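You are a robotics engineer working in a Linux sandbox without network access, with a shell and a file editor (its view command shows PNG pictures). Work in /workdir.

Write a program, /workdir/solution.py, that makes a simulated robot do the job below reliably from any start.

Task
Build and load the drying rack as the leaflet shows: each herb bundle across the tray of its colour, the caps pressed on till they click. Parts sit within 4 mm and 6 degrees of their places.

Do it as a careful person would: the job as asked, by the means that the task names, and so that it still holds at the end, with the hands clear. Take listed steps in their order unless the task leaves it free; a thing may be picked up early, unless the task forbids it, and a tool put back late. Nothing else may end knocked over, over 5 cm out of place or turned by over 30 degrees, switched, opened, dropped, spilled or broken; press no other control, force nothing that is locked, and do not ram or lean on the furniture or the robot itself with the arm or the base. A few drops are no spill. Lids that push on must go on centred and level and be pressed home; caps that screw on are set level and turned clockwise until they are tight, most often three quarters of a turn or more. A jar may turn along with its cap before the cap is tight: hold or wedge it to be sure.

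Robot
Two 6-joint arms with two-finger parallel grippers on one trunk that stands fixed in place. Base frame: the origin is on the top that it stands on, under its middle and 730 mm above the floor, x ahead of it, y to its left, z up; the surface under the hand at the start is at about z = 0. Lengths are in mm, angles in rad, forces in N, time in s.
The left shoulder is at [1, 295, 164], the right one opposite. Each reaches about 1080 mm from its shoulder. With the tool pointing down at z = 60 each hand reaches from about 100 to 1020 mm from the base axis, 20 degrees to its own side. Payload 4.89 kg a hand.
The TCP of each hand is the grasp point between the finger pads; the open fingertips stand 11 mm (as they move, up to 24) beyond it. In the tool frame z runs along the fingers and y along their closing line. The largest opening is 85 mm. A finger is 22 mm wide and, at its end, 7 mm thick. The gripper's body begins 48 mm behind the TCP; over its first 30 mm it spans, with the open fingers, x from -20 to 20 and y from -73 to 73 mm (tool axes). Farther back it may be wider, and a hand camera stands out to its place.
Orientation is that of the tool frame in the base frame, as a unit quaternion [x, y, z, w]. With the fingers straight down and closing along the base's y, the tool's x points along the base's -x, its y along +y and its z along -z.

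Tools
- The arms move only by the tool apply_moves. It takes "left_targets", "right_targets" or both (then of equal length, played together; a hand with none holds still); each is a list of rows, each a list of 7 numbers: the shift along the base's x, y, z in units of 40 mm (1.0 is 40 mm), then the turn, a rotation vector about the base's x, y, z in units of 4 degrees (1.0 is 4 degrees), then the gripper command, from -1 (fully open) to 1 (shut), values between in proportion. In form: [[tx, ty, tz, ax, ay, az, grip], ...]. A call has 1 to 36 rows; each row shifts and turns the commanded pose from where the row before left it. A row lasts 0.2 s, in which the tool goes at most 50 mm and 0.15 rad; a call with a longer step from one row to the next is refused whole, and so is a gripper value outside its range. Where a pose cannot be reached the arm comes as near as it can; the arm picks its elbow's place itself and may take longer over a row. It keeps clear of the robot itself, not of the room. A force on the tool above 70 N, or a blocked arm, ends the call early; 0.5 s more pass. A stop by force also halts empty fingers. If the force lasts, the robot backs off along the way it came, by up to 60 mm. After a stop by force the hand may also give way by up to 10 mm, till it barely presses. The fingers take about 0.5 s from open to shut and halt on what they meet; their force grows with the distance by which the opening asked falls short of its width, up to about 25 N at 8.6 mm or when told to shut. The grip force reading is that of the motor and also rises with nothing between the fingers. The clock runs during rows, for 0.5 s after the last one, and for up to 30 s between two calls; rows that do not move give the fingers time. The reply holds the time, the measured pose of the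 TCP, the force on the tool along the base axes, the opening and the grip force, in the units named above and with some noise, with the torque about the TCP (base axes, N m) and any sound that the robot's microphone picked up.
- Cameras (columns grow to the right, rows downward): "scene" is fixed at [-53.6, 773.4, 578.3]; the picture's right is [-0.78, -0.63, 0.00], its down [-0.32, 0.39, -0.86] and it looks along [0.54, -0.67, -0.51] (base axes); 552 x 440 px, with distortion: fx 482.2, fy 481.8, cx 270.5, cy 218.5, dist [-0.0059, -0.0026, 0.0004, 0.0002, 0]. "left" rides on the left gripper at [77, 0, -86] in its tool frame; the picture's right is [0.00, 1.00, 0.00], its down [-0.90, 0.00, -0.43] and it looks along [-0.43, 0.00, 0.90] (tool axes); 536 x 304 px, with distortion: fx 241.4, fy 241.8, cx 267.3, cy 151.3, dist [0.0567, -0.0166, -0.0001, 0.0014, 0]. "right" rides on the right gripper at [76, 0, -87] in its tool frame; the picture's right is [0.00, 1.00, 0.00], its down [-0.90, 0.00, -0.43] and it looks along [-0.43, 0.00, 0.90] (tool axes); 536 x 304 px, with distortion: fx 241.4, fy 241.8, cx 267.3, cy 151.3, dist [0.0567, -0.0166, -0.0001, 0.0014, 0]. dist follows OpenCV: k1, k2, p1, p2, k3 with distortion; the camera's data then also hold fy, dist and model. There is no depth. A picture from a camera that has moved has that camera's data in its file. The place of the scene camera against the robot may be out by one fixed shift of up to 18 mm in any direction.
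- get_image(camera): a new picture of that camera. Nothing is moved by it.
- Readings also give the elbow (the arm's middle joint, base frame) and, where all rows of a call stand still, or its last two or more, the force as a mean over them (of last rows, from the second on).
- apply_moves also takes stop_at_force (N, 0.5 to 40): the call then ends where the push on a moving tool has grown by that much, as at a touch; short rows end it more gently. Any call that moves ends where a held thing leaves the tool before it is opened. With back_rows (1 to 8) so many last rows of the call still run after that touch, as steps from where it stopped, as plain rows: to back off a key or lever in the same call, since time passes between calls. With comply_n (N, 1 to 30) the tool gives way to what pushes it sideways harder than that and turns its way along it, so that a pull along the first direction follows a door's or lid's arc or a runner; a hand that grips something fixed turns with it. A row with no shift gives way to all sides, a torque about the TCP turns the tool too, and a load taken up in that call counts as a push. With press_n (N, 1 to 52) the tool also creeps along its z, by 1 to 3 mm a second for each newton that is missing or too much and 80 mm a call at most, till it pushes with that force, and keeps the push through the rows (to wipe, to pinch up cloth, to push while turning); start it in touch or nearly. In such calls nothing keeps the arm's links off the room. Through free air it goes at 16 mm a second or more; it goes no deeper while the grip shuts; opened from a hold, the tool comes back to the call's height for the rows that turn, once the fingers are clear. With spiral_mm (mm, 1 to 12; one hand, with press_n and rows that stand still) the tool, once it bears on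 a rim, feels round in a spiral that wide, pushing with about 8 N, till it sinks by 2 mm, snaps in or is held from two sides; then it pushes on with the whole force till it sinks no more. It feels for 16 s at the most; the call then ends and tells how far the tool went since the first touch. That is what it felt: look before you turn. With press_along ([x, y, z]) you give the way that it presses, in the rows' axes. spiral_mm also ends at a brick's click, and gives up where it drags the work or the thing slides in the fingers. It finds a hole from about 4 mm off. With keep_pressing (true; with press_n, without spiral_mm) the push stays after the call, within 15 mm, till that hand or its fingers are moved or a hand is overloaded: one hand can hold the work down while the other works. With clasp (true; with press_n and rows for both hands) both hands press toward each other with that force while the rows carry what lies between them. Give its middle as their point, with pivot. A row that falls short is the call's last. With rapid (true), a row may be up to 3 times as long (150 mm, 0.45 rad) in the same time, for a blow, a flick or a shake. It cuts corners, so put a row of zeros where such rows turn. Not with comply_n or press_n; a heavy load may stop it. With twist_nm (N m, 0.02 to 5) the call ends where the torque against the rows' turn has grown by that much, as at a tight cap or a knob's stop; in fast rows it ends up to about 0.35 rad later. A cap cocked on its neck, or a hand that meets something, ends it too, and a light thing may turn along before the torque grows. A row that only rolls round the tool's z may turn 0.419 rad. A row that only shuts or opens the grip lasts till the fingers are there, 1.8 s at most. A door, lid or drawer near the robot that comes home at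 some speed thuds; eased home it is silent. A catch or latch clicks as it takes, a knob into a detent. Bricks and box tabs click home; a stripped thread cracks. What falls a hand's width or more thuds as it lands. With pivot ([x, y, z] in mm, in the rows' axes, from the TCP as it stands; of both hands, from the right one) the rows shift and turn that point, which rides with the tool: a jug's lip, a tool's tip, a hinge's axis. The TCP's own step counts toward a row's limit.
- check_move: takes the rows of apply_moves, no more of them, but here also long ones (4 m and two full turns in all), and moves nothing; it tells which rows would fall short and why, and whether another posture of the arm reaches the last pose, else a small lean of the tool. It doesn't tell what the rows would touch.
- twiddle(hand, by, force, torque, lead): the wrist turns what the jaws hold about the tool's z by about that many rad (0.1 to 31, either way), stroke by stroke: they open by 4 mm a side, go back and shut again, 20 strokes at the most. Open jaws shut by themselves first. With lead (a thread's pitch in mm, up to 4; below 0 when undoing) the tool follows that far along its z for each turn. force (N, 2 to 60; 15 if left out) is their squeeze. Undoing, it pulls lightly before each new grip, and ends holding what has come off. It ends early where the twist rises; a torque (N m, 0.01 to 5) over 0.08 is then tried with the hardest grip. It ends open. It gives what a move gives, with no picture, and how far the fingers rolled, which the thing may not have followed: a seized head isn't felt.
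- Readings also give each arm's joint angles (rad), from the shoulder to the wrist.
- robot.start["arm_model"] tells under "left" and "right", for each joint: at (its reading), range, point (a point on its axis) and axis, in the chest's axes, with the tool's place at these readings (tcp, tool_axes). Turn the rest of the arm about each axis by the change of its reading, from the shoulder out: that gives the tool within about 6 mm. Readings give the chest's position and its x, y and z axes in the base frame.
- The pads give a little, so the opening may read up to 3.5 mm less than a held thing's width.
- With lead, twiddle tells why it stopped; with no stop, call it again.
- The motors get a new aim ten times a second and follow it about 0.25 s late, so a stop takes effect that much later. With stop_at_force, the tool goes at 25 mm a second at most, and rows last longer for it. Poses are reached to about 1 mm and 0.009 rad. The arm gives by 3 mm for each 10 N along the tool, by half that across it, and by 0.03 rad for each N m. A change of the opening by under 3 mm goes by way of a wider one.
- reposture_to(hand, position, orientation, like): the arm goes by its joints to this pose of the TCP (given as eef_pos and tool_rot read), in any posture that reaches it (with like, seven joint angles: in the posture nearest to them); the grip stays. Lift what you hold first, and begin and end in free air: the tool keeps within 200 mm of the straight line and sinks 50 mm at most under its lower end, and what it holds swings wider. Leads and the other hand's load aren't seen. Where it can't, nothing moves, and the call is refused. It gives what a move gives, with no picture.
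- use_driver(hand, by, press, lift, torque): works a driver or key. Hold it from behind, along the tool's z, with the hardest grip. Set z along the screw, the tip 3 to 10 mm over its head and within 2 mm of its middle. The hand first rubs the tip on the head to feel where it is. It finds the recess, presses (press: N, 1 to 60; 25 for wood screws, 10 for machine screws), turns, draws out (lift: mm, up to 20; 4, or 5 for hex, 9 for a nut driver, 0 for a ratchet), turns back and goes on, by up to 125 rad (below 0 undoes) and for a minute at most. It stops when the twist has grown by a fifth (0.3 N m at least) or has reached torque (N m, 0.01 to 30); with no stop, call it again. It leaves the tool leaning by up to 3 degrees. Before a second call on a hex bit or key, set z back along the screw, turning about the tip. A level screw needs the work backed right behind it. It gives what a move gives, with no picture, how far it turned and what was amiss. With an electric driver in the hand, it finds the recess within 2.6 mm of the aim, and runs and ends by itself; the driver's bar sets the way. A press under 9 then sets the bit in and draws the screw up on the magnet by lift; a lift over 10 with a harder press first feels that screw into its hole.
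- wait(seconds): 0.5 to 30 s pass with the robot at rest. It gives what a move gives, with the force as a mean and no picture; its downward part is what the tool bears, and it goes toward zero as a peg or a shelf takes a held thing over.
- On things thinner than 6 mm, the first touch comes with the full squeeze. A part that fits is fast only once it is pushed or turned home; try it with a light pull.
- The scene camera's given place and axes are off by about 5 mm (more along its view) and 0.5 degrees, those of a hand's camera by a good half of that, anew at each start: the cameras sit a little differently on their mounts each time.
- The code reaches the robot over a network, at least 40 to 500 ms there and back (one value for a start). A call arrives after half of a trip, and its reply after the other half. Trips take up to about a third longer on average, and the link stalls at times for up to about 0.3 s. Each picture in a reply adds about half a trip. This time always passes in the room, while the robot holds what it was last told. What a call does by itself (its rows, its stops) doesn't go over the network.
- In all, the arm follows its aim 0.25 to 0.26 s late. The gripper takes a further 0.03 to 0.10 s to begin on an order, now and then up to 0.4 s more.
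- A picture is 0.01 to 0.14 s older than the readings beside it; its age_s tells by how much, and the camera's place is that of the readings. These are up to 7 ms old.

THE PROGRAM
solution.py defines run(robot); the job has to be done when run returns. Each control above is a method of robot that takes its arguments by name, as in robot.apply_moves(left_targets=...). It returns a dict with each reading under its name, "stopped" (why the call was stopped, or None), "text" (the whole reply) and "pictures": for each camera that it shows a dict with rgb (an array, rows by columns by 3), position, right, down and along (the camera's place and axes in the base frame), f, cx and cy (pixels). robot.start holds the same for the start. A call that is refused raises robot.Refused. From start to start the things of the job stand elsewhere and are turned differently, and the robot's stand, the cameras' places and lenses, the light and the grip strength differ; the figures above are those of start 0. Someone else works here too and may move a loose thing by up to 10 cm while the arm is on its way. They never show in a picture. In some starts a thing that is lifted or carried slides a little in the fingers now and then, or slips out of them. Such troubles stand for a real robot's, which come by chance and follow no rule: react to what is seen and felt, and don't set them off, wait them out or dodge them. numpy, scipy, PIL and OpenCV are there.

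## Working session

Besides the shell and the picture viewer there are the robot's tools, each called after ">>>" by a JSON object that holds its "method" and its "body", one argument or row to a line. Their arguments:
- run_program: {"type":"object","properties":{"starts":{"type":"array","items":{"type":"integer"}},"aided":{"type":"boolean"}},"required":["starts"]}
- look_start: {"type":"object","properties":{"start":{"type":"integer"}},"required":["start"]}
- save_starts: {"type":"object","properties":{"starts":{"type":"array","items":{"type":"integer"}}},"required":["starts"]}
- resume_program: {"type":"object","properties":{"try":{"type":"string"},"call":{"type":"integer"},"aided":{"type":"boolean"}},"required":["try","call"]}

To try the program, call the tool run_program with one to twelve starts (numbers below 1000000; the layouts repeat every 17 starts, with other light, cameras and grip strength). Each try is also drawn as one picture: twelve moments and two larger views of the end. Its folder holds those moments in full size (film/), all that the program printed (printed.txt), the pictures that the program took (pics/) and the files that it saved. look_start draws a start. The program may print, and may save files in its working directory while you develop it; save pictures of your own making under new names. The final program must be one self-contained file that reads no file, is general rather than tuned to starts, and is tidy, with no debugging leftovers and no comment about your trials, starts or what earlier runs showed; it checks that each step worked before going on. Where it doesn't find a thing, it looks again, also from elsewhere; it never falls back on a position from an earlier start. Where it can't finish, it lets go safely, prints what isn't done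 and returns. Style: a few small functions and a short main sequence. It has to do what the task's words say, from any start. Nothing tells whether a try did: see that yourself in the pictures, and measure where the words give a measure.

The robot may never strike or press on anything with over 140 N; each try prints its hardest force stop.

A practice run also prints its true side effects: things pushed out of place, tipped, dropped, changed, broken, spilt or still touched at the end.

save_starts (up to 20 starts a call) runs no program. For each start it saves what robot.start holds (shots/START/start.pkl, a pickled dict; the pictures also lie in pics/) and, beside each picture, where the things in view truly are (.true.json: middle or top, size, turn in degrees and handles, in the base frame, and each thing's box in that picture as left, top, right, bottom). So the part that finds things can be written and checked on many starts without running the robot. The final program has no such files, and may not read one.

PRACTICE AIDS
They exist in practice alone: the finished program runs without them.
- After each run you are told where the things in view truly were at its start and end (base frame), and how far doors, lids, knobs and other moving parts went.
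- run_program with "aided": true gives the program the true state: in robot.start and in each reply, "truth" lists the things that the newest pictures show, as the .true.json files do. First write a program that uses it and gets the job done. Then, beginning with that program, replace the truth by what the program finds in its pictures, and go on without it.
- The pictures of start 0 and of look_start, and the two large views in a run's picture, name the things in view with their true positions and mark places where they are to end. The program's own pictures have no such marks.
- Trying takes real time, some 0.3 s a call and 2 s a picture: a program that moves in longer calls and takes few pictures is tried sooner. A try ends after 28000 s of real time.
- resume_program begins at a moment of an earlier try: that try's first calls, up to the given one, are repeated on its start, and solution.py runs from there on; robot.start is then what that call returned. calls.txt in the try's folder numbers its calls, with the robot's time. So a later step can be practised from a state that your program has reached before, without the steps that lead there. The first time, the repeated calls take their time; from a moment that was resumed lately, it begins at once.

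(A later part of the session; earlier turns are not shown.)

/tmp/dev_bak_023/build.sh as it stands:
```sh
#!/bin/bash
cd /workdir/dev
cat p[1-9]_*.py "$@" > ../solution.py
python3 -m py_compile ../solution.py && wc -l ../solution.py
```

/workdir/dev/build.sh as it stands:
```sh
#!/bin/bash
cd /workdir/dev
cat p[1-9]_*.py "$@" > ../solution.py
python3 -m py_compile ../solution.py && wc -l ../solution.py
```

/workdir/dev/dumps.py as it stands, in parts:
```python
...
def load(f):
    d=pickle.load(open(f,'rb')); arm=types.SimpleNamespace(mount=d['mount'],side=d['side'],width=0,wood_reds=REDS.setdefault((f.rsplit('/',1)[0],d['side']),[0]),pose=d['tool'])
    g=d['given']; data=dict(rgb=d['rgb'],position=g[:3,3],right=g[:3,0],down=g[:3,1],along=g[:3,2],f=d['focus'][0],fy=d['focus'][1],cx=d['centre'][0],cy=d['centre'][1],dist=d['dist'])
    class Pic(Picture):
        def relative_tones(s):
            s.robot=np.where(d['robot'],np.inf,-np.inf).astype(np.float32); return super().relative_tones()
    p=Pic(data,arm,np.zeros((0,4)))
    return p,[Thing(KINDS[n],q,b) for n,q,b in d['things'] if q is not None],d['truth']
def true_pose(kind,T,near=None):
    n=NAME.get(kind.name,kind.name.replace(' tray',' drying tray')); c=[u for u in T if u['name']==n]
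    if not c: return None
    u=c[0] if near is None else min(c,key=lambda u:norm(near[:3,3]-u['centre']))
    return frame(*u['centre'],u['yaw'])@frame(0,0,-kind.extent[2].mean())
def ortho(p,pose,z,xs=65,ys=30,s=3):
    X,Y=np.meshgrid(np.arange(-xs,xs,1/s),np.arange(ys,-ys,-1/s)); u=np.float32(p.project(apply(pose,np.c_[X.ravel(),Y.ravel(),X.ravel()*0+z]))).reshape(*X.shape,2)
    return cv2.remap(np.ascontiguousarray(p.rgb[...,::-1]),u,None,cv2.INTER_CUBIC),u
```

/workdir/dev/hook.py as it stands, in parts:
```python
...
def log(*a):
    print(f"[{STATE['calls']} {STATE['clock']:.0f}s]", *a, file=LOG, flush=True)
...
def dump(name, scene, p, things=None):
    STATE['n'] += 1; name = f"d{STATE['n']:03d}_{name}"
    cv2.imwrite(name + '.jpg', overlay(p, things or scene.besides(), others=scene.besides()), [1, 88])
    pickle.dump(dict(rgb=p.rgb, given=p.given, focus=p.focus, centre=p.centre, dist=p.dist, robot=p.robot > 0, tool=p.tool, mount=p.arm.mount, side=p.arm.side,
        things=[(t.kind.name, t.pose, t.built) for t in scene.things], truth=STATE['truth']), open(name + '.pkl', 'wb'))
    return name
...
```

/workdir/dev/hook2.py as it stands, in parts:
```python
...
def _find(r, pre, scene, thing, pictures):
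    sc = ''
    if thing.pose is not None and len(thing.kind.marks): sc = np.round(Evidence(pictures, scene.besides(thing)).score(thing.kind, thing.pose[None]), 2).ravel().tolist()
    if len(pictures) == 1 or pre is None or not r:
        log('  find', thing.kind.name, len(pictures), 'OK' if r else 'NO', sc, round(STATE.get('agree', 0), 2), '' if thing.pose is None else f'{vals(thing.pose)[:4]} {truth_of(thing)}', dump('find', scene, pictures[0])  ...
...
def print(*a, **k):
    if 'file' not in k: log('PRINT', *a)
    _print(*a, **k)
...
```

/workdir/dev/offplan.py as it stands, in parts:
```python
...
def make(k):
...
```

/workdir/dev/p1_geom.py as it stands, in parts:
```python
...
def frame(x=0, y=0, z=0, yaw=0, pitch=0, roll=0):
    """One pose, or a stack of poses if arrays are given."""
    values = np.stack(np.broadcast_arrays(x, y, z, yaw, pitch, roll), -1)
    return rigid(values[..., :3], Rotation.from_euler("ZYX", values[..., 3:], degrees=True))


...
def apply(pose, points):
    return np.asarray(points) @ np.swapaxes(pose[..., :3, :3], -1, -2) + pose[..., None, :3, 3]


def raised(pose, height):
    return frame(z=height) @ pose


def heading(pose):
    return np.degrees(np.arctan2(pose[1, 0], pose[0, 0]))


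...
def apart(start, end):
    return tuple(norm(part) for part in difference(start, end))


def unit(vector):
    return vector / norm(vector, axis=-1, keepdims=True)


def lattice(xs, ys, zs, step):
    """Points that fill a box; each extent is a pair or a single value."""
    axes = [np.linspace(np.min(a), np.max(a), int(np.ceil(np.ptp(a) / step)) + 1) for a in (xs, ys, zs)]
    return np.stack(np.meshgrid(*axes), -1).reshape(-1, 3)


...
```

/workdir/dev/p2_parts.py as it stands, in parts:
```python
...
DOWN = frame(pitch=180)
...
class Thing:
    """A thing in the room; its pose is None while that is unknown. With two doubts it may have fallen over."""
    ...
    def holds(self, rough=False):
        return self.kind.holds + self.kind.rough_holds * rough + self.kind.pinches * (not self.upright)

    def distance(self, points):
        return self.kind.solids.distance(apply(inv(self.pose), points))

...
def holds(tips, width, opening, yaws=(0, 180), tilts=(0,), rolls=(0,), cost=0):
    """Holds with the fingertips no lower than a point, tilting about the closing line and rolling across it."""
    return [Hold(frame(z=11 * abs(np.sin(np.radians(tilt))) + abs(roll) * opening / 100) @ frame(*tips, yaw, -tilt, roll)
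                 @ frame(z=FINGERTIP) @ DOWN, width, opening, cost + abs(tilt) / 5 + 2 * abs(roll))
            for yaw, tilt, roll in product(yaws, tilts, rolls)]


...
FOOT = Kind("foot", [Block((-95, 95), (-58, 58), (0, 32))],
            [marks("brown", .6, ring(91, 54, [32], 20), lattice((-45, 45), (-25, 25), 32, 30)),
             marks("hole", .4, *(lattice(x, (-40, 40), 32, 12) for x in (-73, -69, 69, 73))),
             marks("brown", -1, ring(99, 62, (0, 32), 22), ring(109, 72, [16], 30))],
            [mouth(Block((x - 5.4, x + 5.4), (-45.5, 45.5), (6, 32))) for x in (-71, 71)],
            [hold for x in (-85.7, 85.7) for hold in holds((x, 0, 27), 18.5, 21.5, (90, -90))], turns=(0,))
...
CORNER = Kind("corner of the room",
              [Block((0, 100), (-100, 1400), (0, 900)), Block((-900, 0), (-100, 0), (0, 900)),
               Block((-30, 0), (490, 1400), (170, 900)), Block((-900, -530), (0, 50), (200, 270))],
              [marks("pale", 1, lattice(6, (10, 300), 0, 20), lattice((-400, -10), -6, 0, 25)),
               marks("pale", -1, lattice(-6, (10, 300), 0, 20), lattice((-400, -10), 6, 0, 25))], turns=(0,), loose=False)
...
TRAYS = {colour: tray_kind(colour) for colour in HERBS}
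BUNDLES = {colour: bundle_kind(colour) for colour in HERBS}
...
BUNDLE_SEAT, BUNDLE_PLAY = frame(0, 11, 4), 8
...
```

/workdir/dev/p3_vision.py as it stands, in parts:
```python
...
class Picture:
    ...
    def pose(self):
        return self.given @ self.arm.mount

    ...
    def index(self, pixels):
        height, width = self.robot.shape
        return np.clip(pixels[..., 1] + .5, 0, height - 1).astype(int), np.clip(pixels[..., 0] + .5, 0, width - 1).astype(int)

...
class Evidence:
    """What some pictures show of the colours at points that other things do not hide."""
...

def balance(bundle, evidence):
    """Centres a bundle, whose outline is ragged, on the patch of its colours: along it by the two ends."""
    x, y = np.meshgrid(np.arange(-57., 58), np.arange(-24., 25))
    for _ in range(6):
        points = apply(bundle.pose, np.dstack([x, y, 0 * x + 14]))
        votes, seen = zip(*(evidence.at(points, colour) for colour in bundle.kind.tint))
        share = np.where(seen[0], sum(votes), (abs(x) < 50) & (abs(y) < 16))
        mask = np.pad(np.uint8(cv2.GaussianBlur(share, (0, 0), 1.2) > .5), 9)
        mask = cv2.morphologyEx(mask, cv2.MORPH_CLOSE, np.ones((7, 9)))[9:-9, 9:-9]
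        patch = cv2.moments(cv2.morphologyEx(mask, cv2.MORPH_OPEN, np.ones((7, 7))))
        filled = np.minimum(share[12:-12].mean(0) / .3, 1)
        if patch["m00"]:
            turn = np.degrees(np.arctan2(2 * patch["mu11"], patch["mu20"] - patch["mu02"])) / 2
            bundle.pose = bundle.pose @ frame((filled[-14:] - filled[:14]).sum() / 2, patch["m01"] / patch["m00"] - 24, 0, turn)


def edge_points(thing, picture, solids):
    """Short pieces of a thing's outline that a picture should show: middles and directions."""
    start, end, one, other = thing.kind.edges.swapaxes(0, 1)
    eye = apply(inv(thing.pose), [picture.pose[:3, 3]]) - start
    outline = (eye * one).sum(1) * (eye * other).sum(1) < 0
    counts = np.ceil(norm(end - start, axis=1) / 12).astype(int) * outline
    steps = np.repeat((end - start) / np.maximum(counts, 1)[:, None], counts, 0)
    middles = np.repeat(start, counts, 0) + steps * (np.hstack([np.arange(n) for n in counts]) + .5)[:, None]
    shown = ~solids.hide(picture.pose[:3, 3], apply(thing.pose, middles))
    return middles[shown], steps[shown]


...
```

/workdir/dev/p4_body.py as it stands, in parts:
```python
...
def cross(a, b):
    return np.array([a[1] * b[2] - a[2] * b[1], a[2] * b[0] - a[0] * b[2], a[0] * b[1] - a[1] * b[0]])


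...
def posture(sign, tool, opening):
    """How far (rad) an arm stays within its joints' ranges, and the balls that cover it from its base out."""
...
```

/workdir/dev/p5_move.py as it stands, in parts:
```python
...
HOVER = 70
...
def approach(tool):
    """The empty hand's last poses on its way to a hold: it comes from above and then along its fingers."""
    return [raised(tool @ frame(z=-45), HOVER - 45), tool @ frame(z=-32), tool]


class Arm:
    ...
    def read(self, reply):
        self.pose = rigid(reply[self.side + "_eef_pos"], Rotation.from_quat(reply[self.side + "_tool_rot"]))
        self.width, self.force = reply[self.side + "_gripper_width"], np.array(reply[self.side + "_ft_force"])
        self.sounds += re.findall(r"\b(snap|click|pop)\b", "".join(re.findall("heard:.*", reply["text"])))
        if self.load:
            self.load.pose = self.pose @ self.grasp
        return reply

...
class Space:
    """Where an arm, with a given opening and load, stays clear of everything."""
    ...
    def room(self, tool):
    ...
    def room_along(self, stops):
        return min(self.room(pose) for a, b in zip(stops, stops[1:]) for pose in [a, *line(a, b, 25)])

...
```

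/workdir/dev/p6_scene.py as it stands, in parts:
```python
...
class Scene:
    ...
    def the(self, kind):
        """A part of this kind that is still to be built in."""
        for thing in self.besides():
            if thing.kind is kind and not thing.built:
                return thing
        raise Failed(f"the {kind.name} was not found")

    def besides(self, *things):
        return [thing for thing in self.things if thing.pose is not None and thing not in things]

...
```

```bash
cd /workdir/runs; echo 101; sed -n 18,40p 025_start101/log.txt | cut -c1-200; echo; grep -n -B6 -A6 "did not get the cap" 025_start101/log.txt | cut -c1-200 | head -20; echo 108; awk '/load_tray_yellow/,/load_tray_purple/' 025_start108/log.txt | grep -v "touch 3 False" | cut -c1-190 | head -100
```

```text
101
[59 132s] survey [array([ 2.2,  0.6,  0. , -0.2,  0.2, -0.1]), array([-1.7, -0. , -1.3,  0.2,  0.6, -0.1])] [427.1 -25.    0.   90.9   0.    0. ] 
[59 132s] STATE 59_place_foot
[62 143s]   find foot 1 OK [0.91, 0.95] 0.64 [425.9 -26.1   0.   90.6]  d001_find
[65 149s]   touch0 5 True [-0.3  0.5  3. ] [-0.4 -1.  -0.1] 21.7
[66 151s] PRINT Trying again: the fingers did not get the foot
[95 201s]   rack 0.71 [ 0.6 -1.2  0.3]  d002_rack
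[100 221s]   find foot 1 OK [0.93, 0.96] 0.66 [427.9 -26.    0.   90.8]  d003_find
[103 227s]   touch0 5 True [-0.4 -0.4  4.5] [ 0.4 -0.5  0.7] 21.7
[104 229s] PRINT Trying again: the fingers did not get the foot
[132 274s]   rack 0.7 [-0.3  0.9  0.1]  d004_rack
[138 297s]   find foot 1 OK [0.92, 0.95] 0.65 [426.  -26.6   0.   90.5]  d005_find
[143 306s]   grasp foot right [-85.7   0.   50.5 -90.    0.  180. ] w 19.0
[152 323s]   find foot 1 OK [0.93, 0.95] 0.69 [400.5 -42.8   0.    9.5]  d006_find
[152 323s] STATE 152_clear_round_rack
[152 323s] STATE 152_mount_ladderside
[157 343s]   find ladder side 1 OK  0.69 [437.4 123.6   6.   89.4]  d007_find
[162 352s]   grasp ladder side left [  0.    0.  206.5 -90.    0.  180. ] w 10.0
[172 371s]   rack 0.7 [-0.   1.4  0.1]  
[172 371s]   load 0.77 [-0.2  1.1 -0.9  0.   0.1  0.4]  w 9.8 d008_load
[177 380s]   touch 3 True [-70.5  -0.    5.6  -0.3  -0.2  -0.1] [-0.1  0.   0.7] 9.8
[178 381s]   touch 6 True [-70.7  -0.4   5.6  -0.3  -0.1  -0.1] [0.  0.  1.7] 9.8
[180 384s] STATE 180_mount_ladderside
[184 390s]   find ladder side 1 OK  0.68 [438.2 186.9   6.   90.1]  d009_find

65-[265 550s]   rack 0.71 [ 0.8 -1.5 -0.3]  
66-[265 550s]   load 0.62 [-0.3  0.1  0.2  0.  -0.   0. ]  w 17.8 d016_load
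67-[268 555s]    reply: heard: snap
68-[268 555s]   touch 3 True [-70.6  34.5 225.6 179.9  -0.   -0.1] [-0.2  0.6  0. ] 17.8
69-[270 558s] STATE 270_mount_cap
70-[275 570s]   find cap 1 OK [0.66, 0.5] 0.73 [ 407.5 -377.3    0.   123.5]  d017_find
71:[282 582s] PRINT Trying again: the fingers did not get the cap
72-[312 634s]   rack 0.7 [-0.7  0.1  0.2]  d018_rack
73-[312 634s]   find cap 8 NO [-0.02, 1.0] 0.31 [ 407.5 -377.3    0.   123.5]  
74-[312 634s]   find cap 8 OK [0.88, 1.0] 0.86 [ 404.2 -319.3    0.  -153. ]  
75-[317 652s]   find cap 1 OK [0.8, 0.62] 0.79 [ 404.6 -319.6    0.  -153. ]  d019_find
76-[325 664s]   grasp cap right [  0.    0.   27.5 -90.    0.  180. ] w 17.8
77-[331 674s]   rack 0.67 [ 0.6  0.  -0.3]  
108
[370 797s] STATE 370_load_tray_yellow
[374 815s]   find yellow tray 1 OK [0.86, 0.91] 0.48 [251.5 373.1   0.   51.4]  d028_find
[384 832s]   grasp yellow tray right [  -0.   -54.9   27.1  -90.    12.  -180. ] w 15.8
[392 861s]   touch 3 True [  86.3 -143.7   -0.1    6.8   -0.1    0.2] [ 0.9 -0.7 -0.5] 15.8
[399 878s]   find chamomile bundle 1 OK [0.72, 1.0] 0.48 [ 426.5 -427.     0.  -171.9]  d029_find
[408 893s]   grasp chamomile bundle right [  0.    0.   26.5 180.    0.  180. ] w 31.8
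[414 909s]   find yellow tray 1 OK [0.53, 0.79] 0.49 [ 418.4 -260.1    0.   -25.5]  d030_find
[418 918s]   touch 3 True [  86.4 -132.3    3.7 -173.6   -0.1    0.1] [ 0.9 -0.2  0.6] 31.8
[420 922s]   touch 9 False [  73.5 -133.4    6.  -173.6    0.     0. ] [-0.6 -0.4 -0.3] 31.8
[430 935s]   find yellow tray 1 OK [0.8, 0.94] 0.62 [ 414.  -258.3    0.   -25.5]  d031_find
[430 935s]   find chamomile bundle 1 OK [0.6, 1.0] 0.62 [ 416.7 -250.9    4.   158.2]  d032_find
[433 942s]   find chamomile bundle 1 OK [0.29, 1.0] 0.62 [ 420.1 -255.8    4.   150.6]  d033_find
[436 949s]   touch0 5 True [0.7 0.2 9.6] [-0.2  0.1  0.7] 44.3
[437 951s] PRINT Trying again: the fingers did not get the chamomile bundle
[466 1008s]   rack 0.77 [-0.4 -0.2 -0.2]  d034_rack
[471 1028s]   find chamomile bundle 1 OK [0.29, 1.0] 0.35 [ 417.9 -254.2    4.   153.4]  d035_find
[481 1046s]   grasp chamomile bundle right [  0.    0.   26.5 180.    0.  180. ] w 32.1
[486 1052s]   find yellow tray 1 OK [0.54, 0.79] 0.54 [ 413.5 -260.8    0.   -25.6]  d036_find
[490 1061s]   touch 3 True [  83.4 -135.     4.  -173.3    0.1    0.1] [-0.2  0.6  1.1] 32.1
[495 1068s]   touch 9 False [  71.7 -136.7    6.3 -173.3    0.1    0.1] [-0.1  0.  -0.2] 32.1
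[500 1076s]   touch 3 True [  79.6 -135.7    4.  -173.8   -0.1   -0.2] [-0.4 -0.1 -1.1] 32.1
[506 1084s]   find yellow tray 1 OK [0.81, 0.94] 0.65 [ 407.8 -258.5    0.   -25.8]  d037_find
[506 1084s]   find chamomile bundle 1 OK [0.56, 1.0] 0.65 [ 410.5 -251.7    4.   157.5]  d038_find
[510 1097s]   find chamomile bundle 1 OK [0.67, 1.0] 0.65 [ 412.8 -249.7    4.   153.9]  d039_find
[520 1114s]   grasp chamomile bundle right [-32.    0.   26.5  -0.    0.  180. ] w 32.1
[527 1127s]   touch 3 True [ 209.  -251.8   -0.5 -177.2   -0.    -0.1] [0.3 0.  0.3] 32.1
[533 1135s]   find chamomile bundle 1 OK [0.72, 1.0] 0.65 [ 460.4 -416.5    0.   151.2]  d040_find
[543 1153s]   grasp chamomile bundle right [  0.    0.   26.5  -0.    0.  180. ] w 31.8
[548 1160s]   find yellow tray 1 OK [0.56, 0.73] 0.49 [ 407.5 -258.7    0.   -25.5]  d041_find
[551 1167s]   touch 3 True [  76.7 -136.9    3.6 -173.2   -0.2   -0.2] [ 0.  -0.2  1.4] 31.8
[553 1170s]   touch 9 False [  64.7 -138.8    4.9 -173.2   -0.1    0.2] [-0.4  0.2 -0.7] 31.8
[564 1185s]   find yellow tray 1 OK [0.65, 0.95] 0.66 [ 403.6 -256.7    0.   -24.9]  d042_find
[564 1185s]   find chamomile bundle 1 OK [0.59, 1.0] 0.66 [ 407.8 -250.8    4.   157.1]  d043_find
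[567 1192s]   find chamomile bundle 1 OK [0.67, 1.0] 0.66 [ 407.9 -248.7    4.   155.5]  d044_find
[575 1207s]   grasp chamomile bundle right [-32.    0.   26.5  -0.    0.  180. ] w 32.2
[582 1220s]   touch 3 True [ 240.9 -314.1   -0.7 -146.9   -0.1    0.1] [-0.2  0.6  1.8] 32.1
[588 1233s]   find chamomile bundle 1 OK [0.72, 1.0] 0.66 [ 454.9 -486.5    0.  -179.3]  d045_find
[597 1250s]   grasp chamomile bundle right [  0.    0.   26.5 180.    0.  180. ] w 31.9
[603 1266s]   find yellow tray 1 OK [0.52, 0.79] 0.51 [ 403.8 -256.5   -0.   -25.2]  d046_find
[606 1274s]   touch 3 True [  72.7 -138.     2.4 -172.8    0.1   -0.1] [ 0.6 -0.1  0.4] 31.9
[610 1280s]   touch 9 False [  60.6 -138.7    5.8 -172.8   -0.1    0.1] [ 1.1  0.2 -0.4] 31.9
[619 1292s]   find yellow tray 1 OK [0.67, 0.94] 0.65 [ 400.2 -255.3    0.   -25.1]  d047_find
[619 1292s]   find chamomile bundle 1 OK [0.6, 1.0] 0.65 [ 403.3 -248.7    4.   158.1]  d048_find
[619 1292s] PRINT Trying again: the chamomile bundle does not lie true in its tray
[646 1346s]   rack 0.77 [-0. -0.  0.]  d049_rack
[651 1363s]   find chamomile bundle 1 OK [0.65, 1.0] 0.35 [ 405.2 -246.4    4.   155.2]  d050_find
[657 1375s]   grasp chamomile bundle right [  0.    0.   26.5  -0.    0.  180. ] w 32.1
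[662 1381s]   find yellow tray 1 OK [0.5, 0.79] 0.47 [ 399.8 -255.1    0.   -25.1]  d051_find
[667 1391s]   touch 3 True [  68.9 -137.3    3.6 -172.9   -0.1   -0.1] [-0.1 -0.3  1.3] 32.1
[669 1394s]   touch 9 False [  56.2 -139.     6.  -172.9    0.1   -0.1] [-0.3 -0.7 -0.5] 32.1
[677 1405s]   find yellow tray 1 OK [0.62, 0.96] 0.64 [ 395.4 -253.1    0.   -24.9]  d052_find
[677 1405s]   find chamomile bundle 1 OK [0.6, 1.0] 0.64 [ 400.1 -245.8    4.   155.9]  d053_find
[680 1409s]   find chamomile bundle 1 OK [0.7, 0.94] 0.64 [ 400.5 -244.6    4.   155.4]  d054_find
[687 1422s]   grasp chamomile bundle right [  0.    0.   26.5  -0.    0.  180. ] w 31.9
[692 1428s]   find yellow tray 1 OK [0.47, 0.79] 0.48 [ 395.5 -252.9    0.   -24.9]  d055_find
[694 1434s]   touch 3 True [  64.7 -138.5    3.9 -172.5   -0.2   -0.1] [ 0.3 -0.7  0.1] 31.9
[699 1442s]   touch 9 False [  51.5 -138.7    7.  -172.7   -0.2    0.2] [ 0.   0.  -0.7] 31.9
[704 1449s]   touch 3 True [  60.4 -138.9    4.1 -172.7   -0.1    0.2] [-0.3  0.7 -0.1] 31.9
[710 1458s]   find yellow tray 1 OK [0.6, 0.95] 0.65 [ 390.8 -250.6    0.   -25.1]  d056_find
[710 1458s]   find chamomile bundle 1 OK [0.68, 1.0] 0.65 [ 395.1 -243.8    4.   155.9]  d057_find
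[713 1465s]   find chamomile bundle 1 OK [0.62, 1.0] 0.65 [ 396.  -243.1    4.   155.9]  d058_find
[718 1475s]   grasp chamomile bundle right [-32.    0.   26.5  -0.    0.  180. ] w 31.8
[724 1487s]   touch 3 True [ 235.9 -314.1   -1.3 -151.6    0.1   -0.3] [ 0.4 -0.6  0.1] 31.8
[730 1495s]   find chamomile bundle 1 OK [0.69, 1.0] 0.65 [ 449.9 -484.6    0.   175.9]  d059_find
[736 1507s]   grasp chamomile bundle right [  0.    0.   26.5  -0.    0.  180. ] w 32.0
[741 1514s]   find yellow tray 1 OK [0.49, 0.79] 0.43 [ 390.3 -250.4    0.   -25.1]  d060_find
[745 1523s]   touch 3 True [  59.6 -139.4    3.7 -172.7    0.     0.1] [-0.8 -0.4  0.7] 32.0
[750 1531s]   touch 9 False [  44.7 -140.4    5.7 -173.     0.1   -0.2] [ 0.   0.  -0.3] 32.0
[752 1534s]   touch 3 True [  52.  -139.2    3.7 -173.     0.1   -0.2] [-0.3 -0.2  0.4] 32.0
[758 1543s]   find yellow tray 1 OK [0.55, 0.96] 0.62 [ 386.4 -248.3    0.   -25.1]  d061_find
[758 1543s]   find chamomile bundle 1 OK [0.64, 1.0] 0.62 [ 388.9 -240.2    4.   155.1]  d062_find
[761 1551s]   rack 0.72 [ 0.7 -0.4  0.3]  d063_rack
[764 1556s]   find yellow tray 1 OK [0.79, 0.91] 0.54 [ 386.3 -248.1    0.   -25. ]  d064_find
[773 1572s]   grasp yellow tray right [  -0.   -57.3   27.5  -90.    18.  -180. ] w 16.1
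[777 1579s]   load 0.69 [ 0.2 -0.6 -1.9 -0.  -0.  -3.7]  w 16.1 d065_load
[779 1586s]   touch 2 False [  0.8 -31.   97.9  -0.1  -0.1   0.1] [-0.9 -0.2 -1.6] 16.1
[792 1608s]   grasp yellow tray right [  -0.   -61.3   27.9  -90.    26.  -180. ] w 15.9
[793 1610s]   touch 5 False [  0.2 -12.7  89.3  -0.1   0.1  -0.3] [-2.1 -2.7 -0.4] 15.9
[803 1623s]   rack 0.76 [-0.1  2.2  0. ]  d066_rack
[803 1623s] STATE 803_load_tray_red
[807 1637s]   find red tray 1 NO [0.4, 0.5] 0.12 [ 205.  -517.5    0.   -93.3]  d067_find
[807 1637s] PRINT Trying again: the red tray is not where it was
[834 1692s]   rack 0.46 [-0.5 -0.1 -0.3]  d068_rack
[834 1692s]   find red tray 8 OK [0.56, 1.0] 0.21 [ 205.1 -518.     0.   -93.3]  
[839 1712s]   find red tray 1 OK [0.85, 0.97] 0.54 [ 204.8 -517.6    0.   -93.3]  d069_find
[845 1723s]   grasp red tray right [ 61.   12.1  31.5 -90.  -15.  180. ] w 6.1
[852 1739s]   touch 3 True [ 209.  -256.6   -0.3  -44.6    0.1   -0. ] [ 0.4 -0.7  0.8] 6.1
[859 1755s]   find rose bundle 1 OK [0.47, 0.73] 0.54 [ 186.  -363.8    0.   178.4]  d070_find
[865 1767s]   grasp rose bundle right [-11.    0.   28.9 180.   28.  180. ] w 32.0
[871 1784s]   find red tray 1 OK [0.81, 0.9] 0.32 [ 460.5 -419.7    0.   -76.8]  d071_find
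[874 1791s]   touch 3 True [ 217.2 -250.1    4.6  135.5   -0.1    0.1] [ 0.6 -0.9  1.9] 32.0
[876 1794s]   touch 9 False [ 206.9 -240.     5.4  135.5   -0.     0. ] [-0.1  1.3  0.4] 32.0
[878 1798s]   touch 3 True [ 212.5 -246.1    4.4  135.5   -0.1    0.1] [0.8 0.6 0.1] 32.0
[884 1806s]   find red tray 1 OK [0.84, 0.97] 0.35 [ 457.8 -410.5    0.   -77.5]  d072_find
[884 1806s]   find rose bundle 1 OK [0.49, 1.0] 0.35 [ 468.2 -408.6    4.   102.6]  d073_find
[887 1813s]   rack 0.79 [ 0.8 -0.2  0.4]  d074_rack
[890 1819s]   find red tray 1 OK [0.88, 0.93] 0.46 [ 458.4 -410.2    0.   -77.4]  d075_find
[896 1831s]   grasp red tray right [  -0.   -54.9   27.1  -90.    12.  -180. ] w 15.2
[900 1841s]   load 0.71 [ 0.5  1.1  1.9 -0.1 -0.1  2.5]  w 15.2 d076_load
[904 1852s]   touch 2 False [ -1.  -32.  140.7   0.2  -0.    0.1] [-0.5  0.6 -0.8] 15.2
```

```bash
cd /workdir/dev; cat > t_cham.py <<'E'
exec(open('/workdir/dev/dumps.py').read())
ims=[]
for n in (32,43,48,53,62):
    p,th,_=load(f'/workdir/runs/025_start108/d{n:03d}_find.pkl')
    tray=[t for t in th if t.kind is TRAYS['yellow']][0]; b=[t for t in th if t.kind is BUNDLES['yellow']][0]
    seat=tray.pose@BUNDLE_SEAT
    im,u=ortho(p,seat,14,75,55,3); sh=cv2.remap(np.ascontiguousarray(p.shares[...,b.kind.tint].sum(2)),u,None,cv2.INTER_LINEAR)
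    sh=np.dstack([np.uint8(np.clip(sh,0,1)*255)]*3)
    for i in (im,sh): cv2.rectangle(i,(75,117),(375,213),(255,0,0),1)
    print(n,(inv(seat)@b.pose)[:2,3],apply(inv(seat),[p.pose[:3,3]]))
    ims.append(np.vstack([im,sh]))
cv2.imwrite('/tmp/s.png',np.hstack(ims[:4]))
E
export OMP_NUM_THREADS=1 OPENBLAS_NUM_THREADS=1; python3 t_cham.py; ./build.sh hook.py hook2.py; ls /tmp/det*.pkl | wc -l; (timeout 900 python3 offplan.py 2 3 4 7 8 0 1 5 6 9 10 11 12 13 14 15 16 > /tmp/o1 2>&1 &)
```

```text
32 [-0.7 -3.1] [[  2.8  -2.6 232.2]]
43 [ 1.2 -3.9] [[ -0.9   0.4 231.2]]
48 [ 0.  -3.7] [[  2.7  -1.6 231.7]]
53 [ 1.2 -2.4] [[ -0.4   1.9 231. ]]
62 [-1.2 -2.6] [[ -1.5   3.  231.9]]
1844 ../solution.py
17
```

View /tmp/s.png

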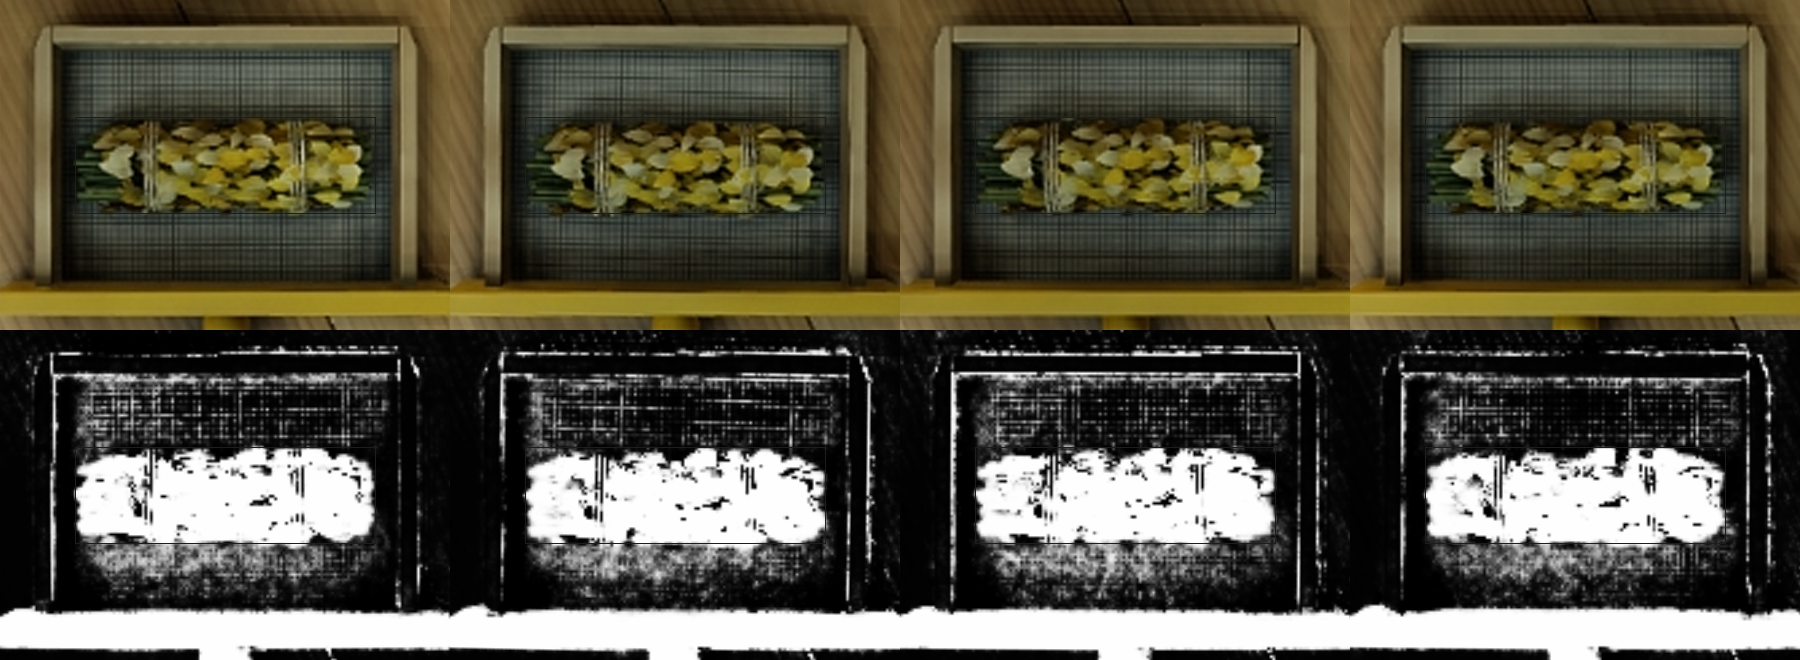

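```bash
cd /workdir/dev; cat > t_bal2.py <<'E'
exec(open('/workdir/dev/dumps.py').read())
import re,inspect
src=open('/workdir/dev/p3_vision.py').read(); src=src[src.index('def balance'):src.index('def edge_points')]
V={'now':src,
 'adapt':src.replace("        mask = np.pad","        share = np.maximum(1 - (1 - share) / max(1 - share[abs(y) > 19].mean(), .3), 0)\n        mask = np.pad"),
 'adapt2':src.replace("        mask = np.pad","        ground = max(share[:5].mean(), share[-5:].mean())\n        mask = np.pad").replace("> .5), 9)","> .5 + min(ground, .5) * .7), 9)"),
 't.7':src.replace("> .5), 9)","> .7), 9)"),
 'adapt3':src.replace("        mask = np.pad","        mask = np.pad").replace("> .5), 9)","> .5 + min(share[abs(y) > 19].mean(), .3)), 9)")}
F={}
for k,s in V.items(): g=dict(globals()); exec(s,g); F[k]=g['balance']
rows=[]
for run in sorted(glob.glob('/workdir/runs/023_*'))+sorted(glob.glob('/workdir/runs/025_*')):
    for m in re.finditer(r'find (\w+ bundle) 1 OK.*(d\d+_find)',open(run+'/log.txt').read()):
        p,th,T=load(f'{run}/{m[2]}.pkl'); b=[t for t in th if t.kind.name==m[1]][0]; intray=b.pose[2,3]>3
        trays=[t for t in th if t.kind in TRAYS.values()]
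        if T: ref=true_pose(b.kind,T)
        elif intray: ref=min(trays,key=lambda t:norm(t.middle-b.middle)).pose@BUNDLE_SEAT
        else: continue
        if ref is None or apart(ref,b.pose)[0]>15: continue
        ev=Evidence([p],[t for t in th if t is not b and t not in trays]); r=[]
        for k,f in F.items():
            t=Thing(b.kind,b.pose); f(t,ev); o=inv(ref)@t.pose; r.append((o[0,3],o[1,3],(heading(o)+90)%180-90))
        rows.append((run[-12:],m[2],m[1],intray,bool(T),r))
pickle.dump((list(F),rows),open('/tmp/bal.pkl','wb'))
for name,sel in (('table',lambda r:not r[3]),('tray aided',lambda r:r[3] and r[4]),('tray 025',lambda r:r[3] and not r[4])):
    A=abs(np.array([r[5] for r in rows if sel(r)])); print(name,len(A))
    for i,k in enumerate(F): print(f'  {k:7s} rms',np.round(np.sqrt((A[:,i]**2).mean(0)),2).tolist(),'95%',np.percentile(A[:,i],95,0),'max',A[:,i].max(0))
E
export OMP_NUM_THREADS=1 OPENBLAS_NUM_THREADS=1; timeout 500 python3 t_bal2.py; cat /tmp/o1 | cut -c1-330
```

```text
table 46
  now     rms [1.55, 0.85, 0.97] 95% [3.3 1.6 1.5] max [4.1 2.2 4.8]
  adapt   rms [1.54, 0.83, 1.01] 95% [3.3 1.7 1.5] max [4.1 2.  5.1]
  adapt2  rms [1.54, 0.85, 1.04] 95% [3.3 1.7 1.4] max [4.1 2.1 5.5]
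  t.7     rms [1.61, 0.88, 1.38] 95% [3.6 1.9 1.7] max [4.1 2.3 7.5]
  adapt3  rms [1.54, 0.85, 1.07] 95% [3.3 1.7 1.4] max [4.2 2.1 5.5]
tray aided 52
  now     rms [1.14, 0.87, 0.65] 95% [2.  1.7 1.2] max [2.2 1.8 1.3]
  adapt   rms [1.14, 0.85, 0.66] 95% [2.  1.7 1.3] max [2.1 1.8 1.4]
  adapt2  rms [1.15, 0.85, 0.67] 95% [2.1 1.6 1.2] max [2.1 1.8 1.3]
  t.7     rms [1.12, 0.86, 0.74] 95% [2.  1.6 1.4] max [2.2 1.8 1.4]
  adapt3  rms [1.15, 0.85, 0.65] 95% [2.  1.6 1.3] max [2.1 1.8 1.3]
tray 025 65
  now     rms [1.19, 1.74, 1.12] 95% [2.3 3.8 2.8] max [4.1 6.2 4.5]
  adapt   rms [1.08, 1.31, 0.82] 95% [2.1 2.2 1.8] max [2.6 4.4 2.4]
  adapt2  rms [1.08, 1.06, 0.7] 95% [2.1 2.1 1.2] max [2.6 2.6 1.5]
  t.7     rms [1.12, 1.23, 0.87] 95% [2.3 2.4 1.3] max [3.  3.7 3.5]
  adapt3  rms [1.11, 1.08, 0.71] 95% [2.3 2.1 1.4] max [2.6 2.6 1.8]
2 40s/849s ladL21 ladL75 topL8 topL8 capR9 capR10 capR9 capR9 greL11* minR6* minL4 greL8 pL0 chaL3 yelL8* yelL8 pL0 redR12* rosR3 redR8 pR0 purL10* lavR4 purL8 pL0 sigL31 OK
```

```bash
cd /workdir/dev; python3 - <<'E'
s=open('p3_vision.py').read()
old='''        mask = np.pad(np.uint8(cv2.GaussianBlur(share, (0, 0), 1.2) > .5), 9)
'''
new='''        ground = min(share[abs(y) > 19].mean(), .3)
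        mask = np.pad(np.uint8(cv2.GaussianBlur(share, (0, 0), 1.2) > .5 + ground), 9)
'''
if old in s: open('p3_vision.py','w').write(s.replace(old,new)); print('changed')
else: print('already:', new in s)
E
grep -n "BALL_RADII" p4_body.py; ps aux | grep "offplan" | grep -v grep | head -3; cat /tmp/o1 | cut -c1-330
```

```text
changed
6:BALL_RADII = ([76] * 3, [66] * 3, [62] * 10, [64] * 3, [50] * 7 + [55, 68], [50] * 3, [50] * 3, [48] * 3)
7:BALL_PLACES = np.vstack([np.linspace(a, b, len(radii)) for a, b, radii in zip(np.eye(9), np.eye(9)[1:], BALL_RADII)])
43:    return slack, np.column_stack([centres, np.hstack([*BALL_RADII, hand[:, 3]])])
2 40s/849s ladL21 ladL75 topL8 topL8 capR9 capR10 capR9 capR9 greL11* minR6* minL4 greL8 pL0 chaL3 yelL8* yelL8 pL0 redR12* rosR3 redR8 pR0 purL10* lavR4 purL8 pL0 sigL31 OK
3 36s/776s ladL20 ladL76 topL8 topL8 capR9 capR9 capR9 capR9 greR10* minR4 greR8 pR0 yelL9* chaR4 yelR8 pR0 redR10* rosR4 redR8 pR0 purL11* lavR4 purR8 pR0 sigL31 OK
4 46s/802s ladL20 ladL73 topL9 topL8 capR9 capR9 capR9 capR10 greR12 (route 10 4s)* minR4 greR8 pR0 yelL9* chaL3 yelL8 pL0 redR12* rosR4 redR8 pR0 purL10* lavR4 purL8 pL0 sigL31 OK
7 42s/487s ladL20 ladL73 topL8 topL8 capR9 capR9 capL9 capR9 minR4 greR8 pR0 yelL10* chaL4 yelL8 pL0 <Trying again: the red tray is out of reach> <Trying again: the red tray was not found> <Trying again: the red tray was not found> <Trying again: the red tray was not found> <Trying again: the red tray was not found> <Trying agai
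8 39s/871s ladL20 ladL84 topL8 topL8 capR10 capR10 capR9 capR9 greR10* minR4 greR8 pR0 yelL12* chaL4 yelL8 pL0 redR10* rosR9* rosR4 redR8 pR0 purL10* purR10* lavR3 purR8 pR0 sigL31 OK
0 43s/771s capR9* fooR19[-28.  -1.]>-22 ladL21 ladL84 topL8 topL8 capR9 capR10 capR9 capR9 minR3 greR8 pR0 yelL10* chaR3 yelR8 pR0 redR10* rosR4 redR8 pR0 lavR3 purR8 pR0 sigL31 OK
1 36s/817s ladL21 ladR84 topL8 topL8 capR9 capR9 capR9 capL10 greR10* minR3 greR8 pR0 yelL10* chaR10* chaL3 yelR8 pR0 redR11* rosR3 redR8 pR0 purR10* lavR4 purR8 pR0 sigL31 OK
5 19s/744s ladL21 ladR37 topL8 topL8 capR10 capR9 capR11 capR9 greR10* minR4 greR8 pR0 chaR4 yelL8 pL0 redR10* rosR4 redR8 pR0 lavR3 purR8 pR0 sigL31 OK
6 34s/814s fooR31[-24. -13.]>5 ladR21 ladL31 topL8 topL8 capR9 capR9 capR10 capR10 greR11* minR3 greR8 pR0 yelR8* chaR4 yelR8 pR0 redR11* rosR4 redR8 pR0 lavR3 purR8 pR0 sigL31 OK
9 22s/794s ladL21 ladR47 topL8 topL8 capR11 capR10 capR9 capR10 greR10* minR4 greR8 pR0 chaR11* chaL4 yelL8 pL0 redR10* rosR4 redR8 pR0 purR10* lavR4 purR8 pR0 sigL31 OK
10 52s/804s ladL21 ladL84 topL8 topL8 capR9 capR9 capR10 capL10 greR11* minR4 greR8 pR0 yelL11* chaL3 yelR6 pR0 redR9* rosR3 redR8 pR0 purL10* lavR4 purR8 pR0 sigL31 OK
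11 24s/830s ladL21 ladL31 topL9 topL8 capR9 capR9 capR9 capR11 greR10* minR4 greL8 pL0 yelL10* chaR4 yelL8 pL0 redR11* rosR3 redR8 pR0 lavR10* lavL4 purL8 pL0 sigL31 OK
12 30s/796s ladL20 ladL81 topL8 topL3 capR9 capR10 capR9 capR10 greL10* minR3 greL8 pL0 chaR10* chaL4 yelL8 pL0 redR11* rosR4 redL8 pL0 lavR11* lavL4 purL8 pL0 sigL31 OK
13 28s/866s ladL21 ladL32 topL8 topL8 capR11 capR9 capR10 capR10 greR10* minR2* minR3 greR8 pR0 chaR10* chaL3 yelL5 pL0 redR9* rosR4 redR8 pR0 lavR3 purL8 pL0 sigL31 OK
14 39s/870s capR5* ladL21 ladL31 topL8 topL8 capR9 capR9 capR9 capL10 greR10* minR8* minR4 greR8 pR0 chaR7* chaL3 yelL8 pL0 rosR3 redR8 pR0 purR10* lavR4 purR8 pR0 sigL31 OK
15 35s/860s fooR19[-15.  -6.]>180 ladR21 ladL32 topL8 topL8 capR11 capR9 capR9 capR9 greR10* minR4 greR8 pR0 yelL11* chaR3 yelL8 pL0 redR10* rosR4 redR8 pR0 purR10* lavR3 purR8 pR0 sigL31 OK
16 31s/790s fooR27[-21.  -7.]>16 ladL21 ladL15 topL8 topL8 capR9 capR10 capR9 capR10 minR4 greR8 pR0 yelR10* chaR4 yelR8 pR0 redR8* rosR4 redR8 pR0 purR10* lavR4 purR8 pR0 sigL31 OK
```

```bash
cd /workdir/runs; grep -n -B3 -A7 "PRINT Trying" 025_start110/log.txt | cut -c1-200 | head -70; echo; grep -n -B3 -A4 "PRINT Trying" 025_start111/log.txt 025_start105/log.txt -h | cut -c1-200 | head -24
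```

```text
51-[161 319s] STATE 161_clear_round_rack
52-[161 319s] STATE 161_mount_cap
53-[166 337s]   find cap 1 OK [0.67, 0.5] 0.66 [ 657.1 -287.     0.  -160.1]  d009_find
54:[176 352s] PRINT Trying again: the fingers did not get the cap
55-[205 398s]   rack 0.65 [ 0.2 -0.9  0.2]  d010_rack
56-[205 398s]   find cap 8 NO [-0.03, 1.0] 0.15 [ 657.1 -287.     0.  -160.1]  
57-[205 398s]   find cap 8 OK [0.85, 1.0] 0.75 [ 581.2 -239.6    0.   -59.1]  
58-[210 417s]   find cap 1 OK [0.71, 0.62] 0.75 [ 579.9 -239.     0.   -58.9]  d011_find
59-[216 427s]   grasp cap right [  4.7  -1.3  29.3 -15.   12.  180. ] w 17.6
60-[225 440s]   rack 0.58 [-0.8 -0.6  0.3]  
61-[225 440s]   load 0.55 [ 0.1 -0.1 -0.8  0.   0.1 -0. ]  w 17.6 d012_load
--
65-[234 460s]   find cap 1 OK [0.67, 0.5] 0.6 [ 462.8 -432.5    0.  -120.5]  d013_find
66-[242 473s]   grasp cap right [  0.    0.   27.5 -60.    0.  180. ] w 17.8
67-[246 482s]    reply: heard: thud | stopped in row 26 (right hand): the held thing left the tool; the commanded pose is now the measured one
68:[246 482s] PRINT Trying again: the cap slipped out of the fingers
69-[319 584s]   FALLEN cap False  []
70-[319 584s]   rack 0.65 [ 0.6  0.4 -0.4]  d014_rack
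71-[365 656s]   FALLEN cap False  []
72-[365 656s]   find cap 8 OK [0.79, 1.0] 0.72 [262.1 -46.1   0.  -60.6]  
73-[429 782s]   FALLEN cap True [ 261.4  -47.4   18.  -163.1    0.  -180. ]  agree 0.69 []
74-[433 824s]   find cap 1 OK [0.59, 0.67] 0.69 [ 261.3  -47.7   18.  -163.4]  d019_find
75-[443 839s]   grasp cap right [  -8.3  -14.3   -8.6 -120.   -45.     0. ] w 16.9
--
141-[725 1380s] STATE 725_load_tray_red
142-[730 1398s]   find red tray 1 OK [0.84, 0.79] 0.14 [ 209.2 -274.7    0.   -59.7]  d044_find
143-[738 1410s]   grasp red tray right [  0.   55.   29.5  -0.    0.  180. ] w 6.1
144:[741 1417s] PRINT Trying again: the red tray slipped out of the fingers
145-[742 1418s]    reply: stopped in row 1 (right hand): the held thing left the tool; the commanded pose is now the measured one
146-[742 1418s]   touch0 8 True [ -0.3   0.3 -30.1] [ 1.   0.6 -0.1] 0.2
147-[831 1560s]   FALLEN red tray True [ 375.2 -198.4    0.8    3.9    0.     2.5]  agree 0.26 []
148-[831 1560s]   rack 0.21 [ 0.3 -0.1 -0.4]  d049_rack
149-[834 1572s]   find red tray 1 OK [0.87, 0.79] 0.16 [ 376.1 -198.2    0.8    3.7]  d050_find
150-[843 1586s]   grasp red tray right [  0.   55.   29.5 180.    0.  180. ] w 6.1
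151-[851 1598s]   touch 3 True [ -20.3 -254.3    2.9   13.8   -0.1   -0. ] [-0.3 -0.8  0.2] 6.1

44-[150 256s]   touch 6 True [  0.2  34.3 211.2 179.9   0.1   0. ] [0.  0.6 0.5] 20.2
45-[152 259s] STATE 152_mount_toprail
46-[156 267s]   find top rail 1 OK [0.94, 1.0] 0.61 [494.4 345.5   0.   24.9]  d007_find
47:[167 280s] PRINT Trying again: the fingers did not get the top rail
48-[198 321s]   rack 0.25 [ 0.4  0.9 -0. ]  d008_rack
49-[198 321s]   find top rail 8 NO [-0.02, 1.0] 0.08 [494.4 345.5   0.   24.9]  
50-[198 321s]   find top rail 8 OK [0.91, 1.0] 0.62 [426.6 392.4   0.   24.4]  
51-[202 334s]   find top rail 1 OK [0.95, 1.0] 0.64 [425.6 392.7   0.   24.5]  d009_find
--
52-[160 304s] STATE 160_clear_round_rack
53-[160 304s] STATE 160_mount_cap
54-[165 324s]   find cap 1 OK [0.68, 0.5] 0.67 [ 581.4 -388.2    0.   -65.1]  d009_find
55:[172 334s] PRINT Trying again: the fingers did not get the cap
56-[201 373s]   rack 0.5 [ 0.  -0.4 -0.2]  d010_rack
57-[201 373s]   find cap 8 NO [-0.02, 1.0] 0.27 [ 581.4 -388.2    0.   -65.1]  
58-[201 373s]   find cap 8 OK [0.87, 1.0] 0.82 [ 523.2 -435.3    0.   104.6]  
59-[206 393s]   find cap 1 OK [0.71, 0.62] 0.69 [ 523.1 -435.1    0.   104.5]  d011_find
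```

```bash
cd /workdir/dev; cat > t_fore.py <<'E'
exec(open('/workdir/dev/dumps.py').read())
np.set_printoptions(precision=2)
def axes(tool):
    b=posture(-1,tool,20)[1]; e=b[27,:3]; a=unit(e-b[19,:3]); s=unit(b[18,:3]-b[16,:3]); t=unit(np.cross(a,s)); return e,np.array([np.cross(s,t),s,t])
for n,tool,c,txt,f in pickle.load(open('/workdir/runs/029_start104/walls.pkl','rb')):
    e,A=axes(tool); d=apply(inv(c),[e])[0]@-n
    if d<85: print('wall',(A@n).round(2),round(d,1),txt[0][-22:] if txt else '-')
def tool_for(c,p,pitch):
    f=lambda v:frame(*v,0,pitch)@DOWN
    return f(least_squares(lambda v:posture(-1,f(v),85)[1][27,:3]-apply(c,[p])[0],apply(c,[p])[0]+(150,130,-200)).x)
sill=lattice((-900,-548),(45,50),(220,250),2)
def near(tool,c,label):
    e,A=axes(tool); q=(apply(c,sill)-e)@A.T
    box=np.abs(q).max(1); print(label,'sphere',round(norm(q,axis=1).min()),q[norm(q,axis=1).argmin()].round(),'box',round(box.min()),q[box.argmin()].round())
c=frame(748.2,-598.9,0,-.1)
e,A=axes(tool_for(c,(-380,58,350),0)); print('wall',(A@(0,-1,0)).round(2),58.5,'contact')
near(tool_for(c,(-590.4,110.9,289),-30),c,'contact'); near(tool_for(c,(-500,100,245),-30),c,'contact'); near(tool_for(c,(-590,67,339),-20),c,'free')
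for f,vs,hold in (('025_start103/d019',[((474.2,-119.5,4.3,-100.8,.2,.2),'contact'),((472.6,-121.5,35,-100.8,-.1,-.5),'free')],(6.1,0,28.5,180,-15,180)),('023_start39/d036',[((486,31,4,86.8,0,-.2),'free'),((483.5,39.5,5.8,86.6,-.3,.1),'contact')],(-6.1,0,28.5,0,-15,180))):
    p,th,_=load(f'/workdir/runs/{f}_find.pkl'); K={t.kind:t.pose for t in th}
    for v,l in vs: near(K[FOOT]@frame(*v)@frame(*hold),K[CORNER],l)
E
export OMP_NUM_THREADS=1 OPENBLAS_NUM_THREADS=1; timeout 120 python3 t_fore.py
cat > t_l7.py <<'E'
import sys; sys.argv=sys.argv[:1]
exec(open('/workdir/dev/offplan.py').read().split('OUT=[]')[0])
sc=make(7); t=sc.the(TRAYS['red']); print(t.pose[:3,3],heading(t.pose),sc.corner.pose[:3,3]); arm=sc.arms[0]
for h in t.holds(True):
    sp=Space(arm,h.opening,sc.besides(t)); tool=t.pose@h.pose; st=[raised(tool,HOVER),tool,*approach(tool)[1::-1]]
    r=sp.room_along(st)
    if r>-30:
        sl,b=posture(-1,tool,h.opening); d=sp.solids.distance(b[3:,:3])-b[3:,3]-np.where(b[3:,3]>45,10,0)
        print(h.pose[:3,3],(h.pose[:3,2]*100),round(r,1),round(Space(arm,85,sc.besides(t)).room(st[-1]),1),'ball',d.argmin()+3,round(d.min()),apply(inv(sc.corner.pose),b[27:28,:3]))
E
timeout 120 python3 t_l7.py
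```

```text
wall [ 0.25  0.96 -0.09] 56.5 n something, up to 7 N
wall [ 0.33  0.92 -0.19] 57.1  something, up to 56 N
wall [ 0.27  0.95 -0.19] 56.3  something, up to 52 N
wall [ 0.36  0.91 -0.21] 57.3 n something, up to 5 N
wall [ 0.32  0.93 -0.16] 56.9  something, up to 41 N
wall [ 0.37  0.88 -0.3 ] 57.7  something, up to 73 N
wall [ 0.31  0.92 -0.23] 64.3 -
wall [ 0.8   0.58 -0.16] 62.0  something, up to 30 N
wall [ 0.3   0.93 -0.23] 58.5 contact
contact sphere 72 [53. 49.  4.] box 51 [51. 51.  7.]
contact sphere 69 [-11.  65.  22.] box 65 [10. 65. 33.]
free sphere 91 [58. 11. 69.] box 65 [65. 10. 64.]
contact sphere 69 [ 35.  35. -48.] box 41 [ 40.  40. -41.]
free sphere 77 [ 66.  33. -20.] box 57 [57. 57. -9.]
free sphere 71 [ 28.  43. -49.] box 43 [ 43.  42. -42.]
contact sphere 68 [ 27.  42. -47.] box 41 [ 41.  41. -40.]
[ 227. -468.    0.] 77.80875633201612 [ 746. -598.    0.]
[61. -0. 32.] [  0.  26. -97.] -8.0 29.6 ball 27 -8 [[-599.  117.  290.]]
[ 61. -10.  31.] [  0.  67. -74.] -20.6 -20.6 ball 27 -12 [[-465.   66.  276.]]
[ 61. -10.  31.] [ -0.  67. -74.] -20.6 -20.6 ball 27 -12 [[-465.   66.  276.]]
```

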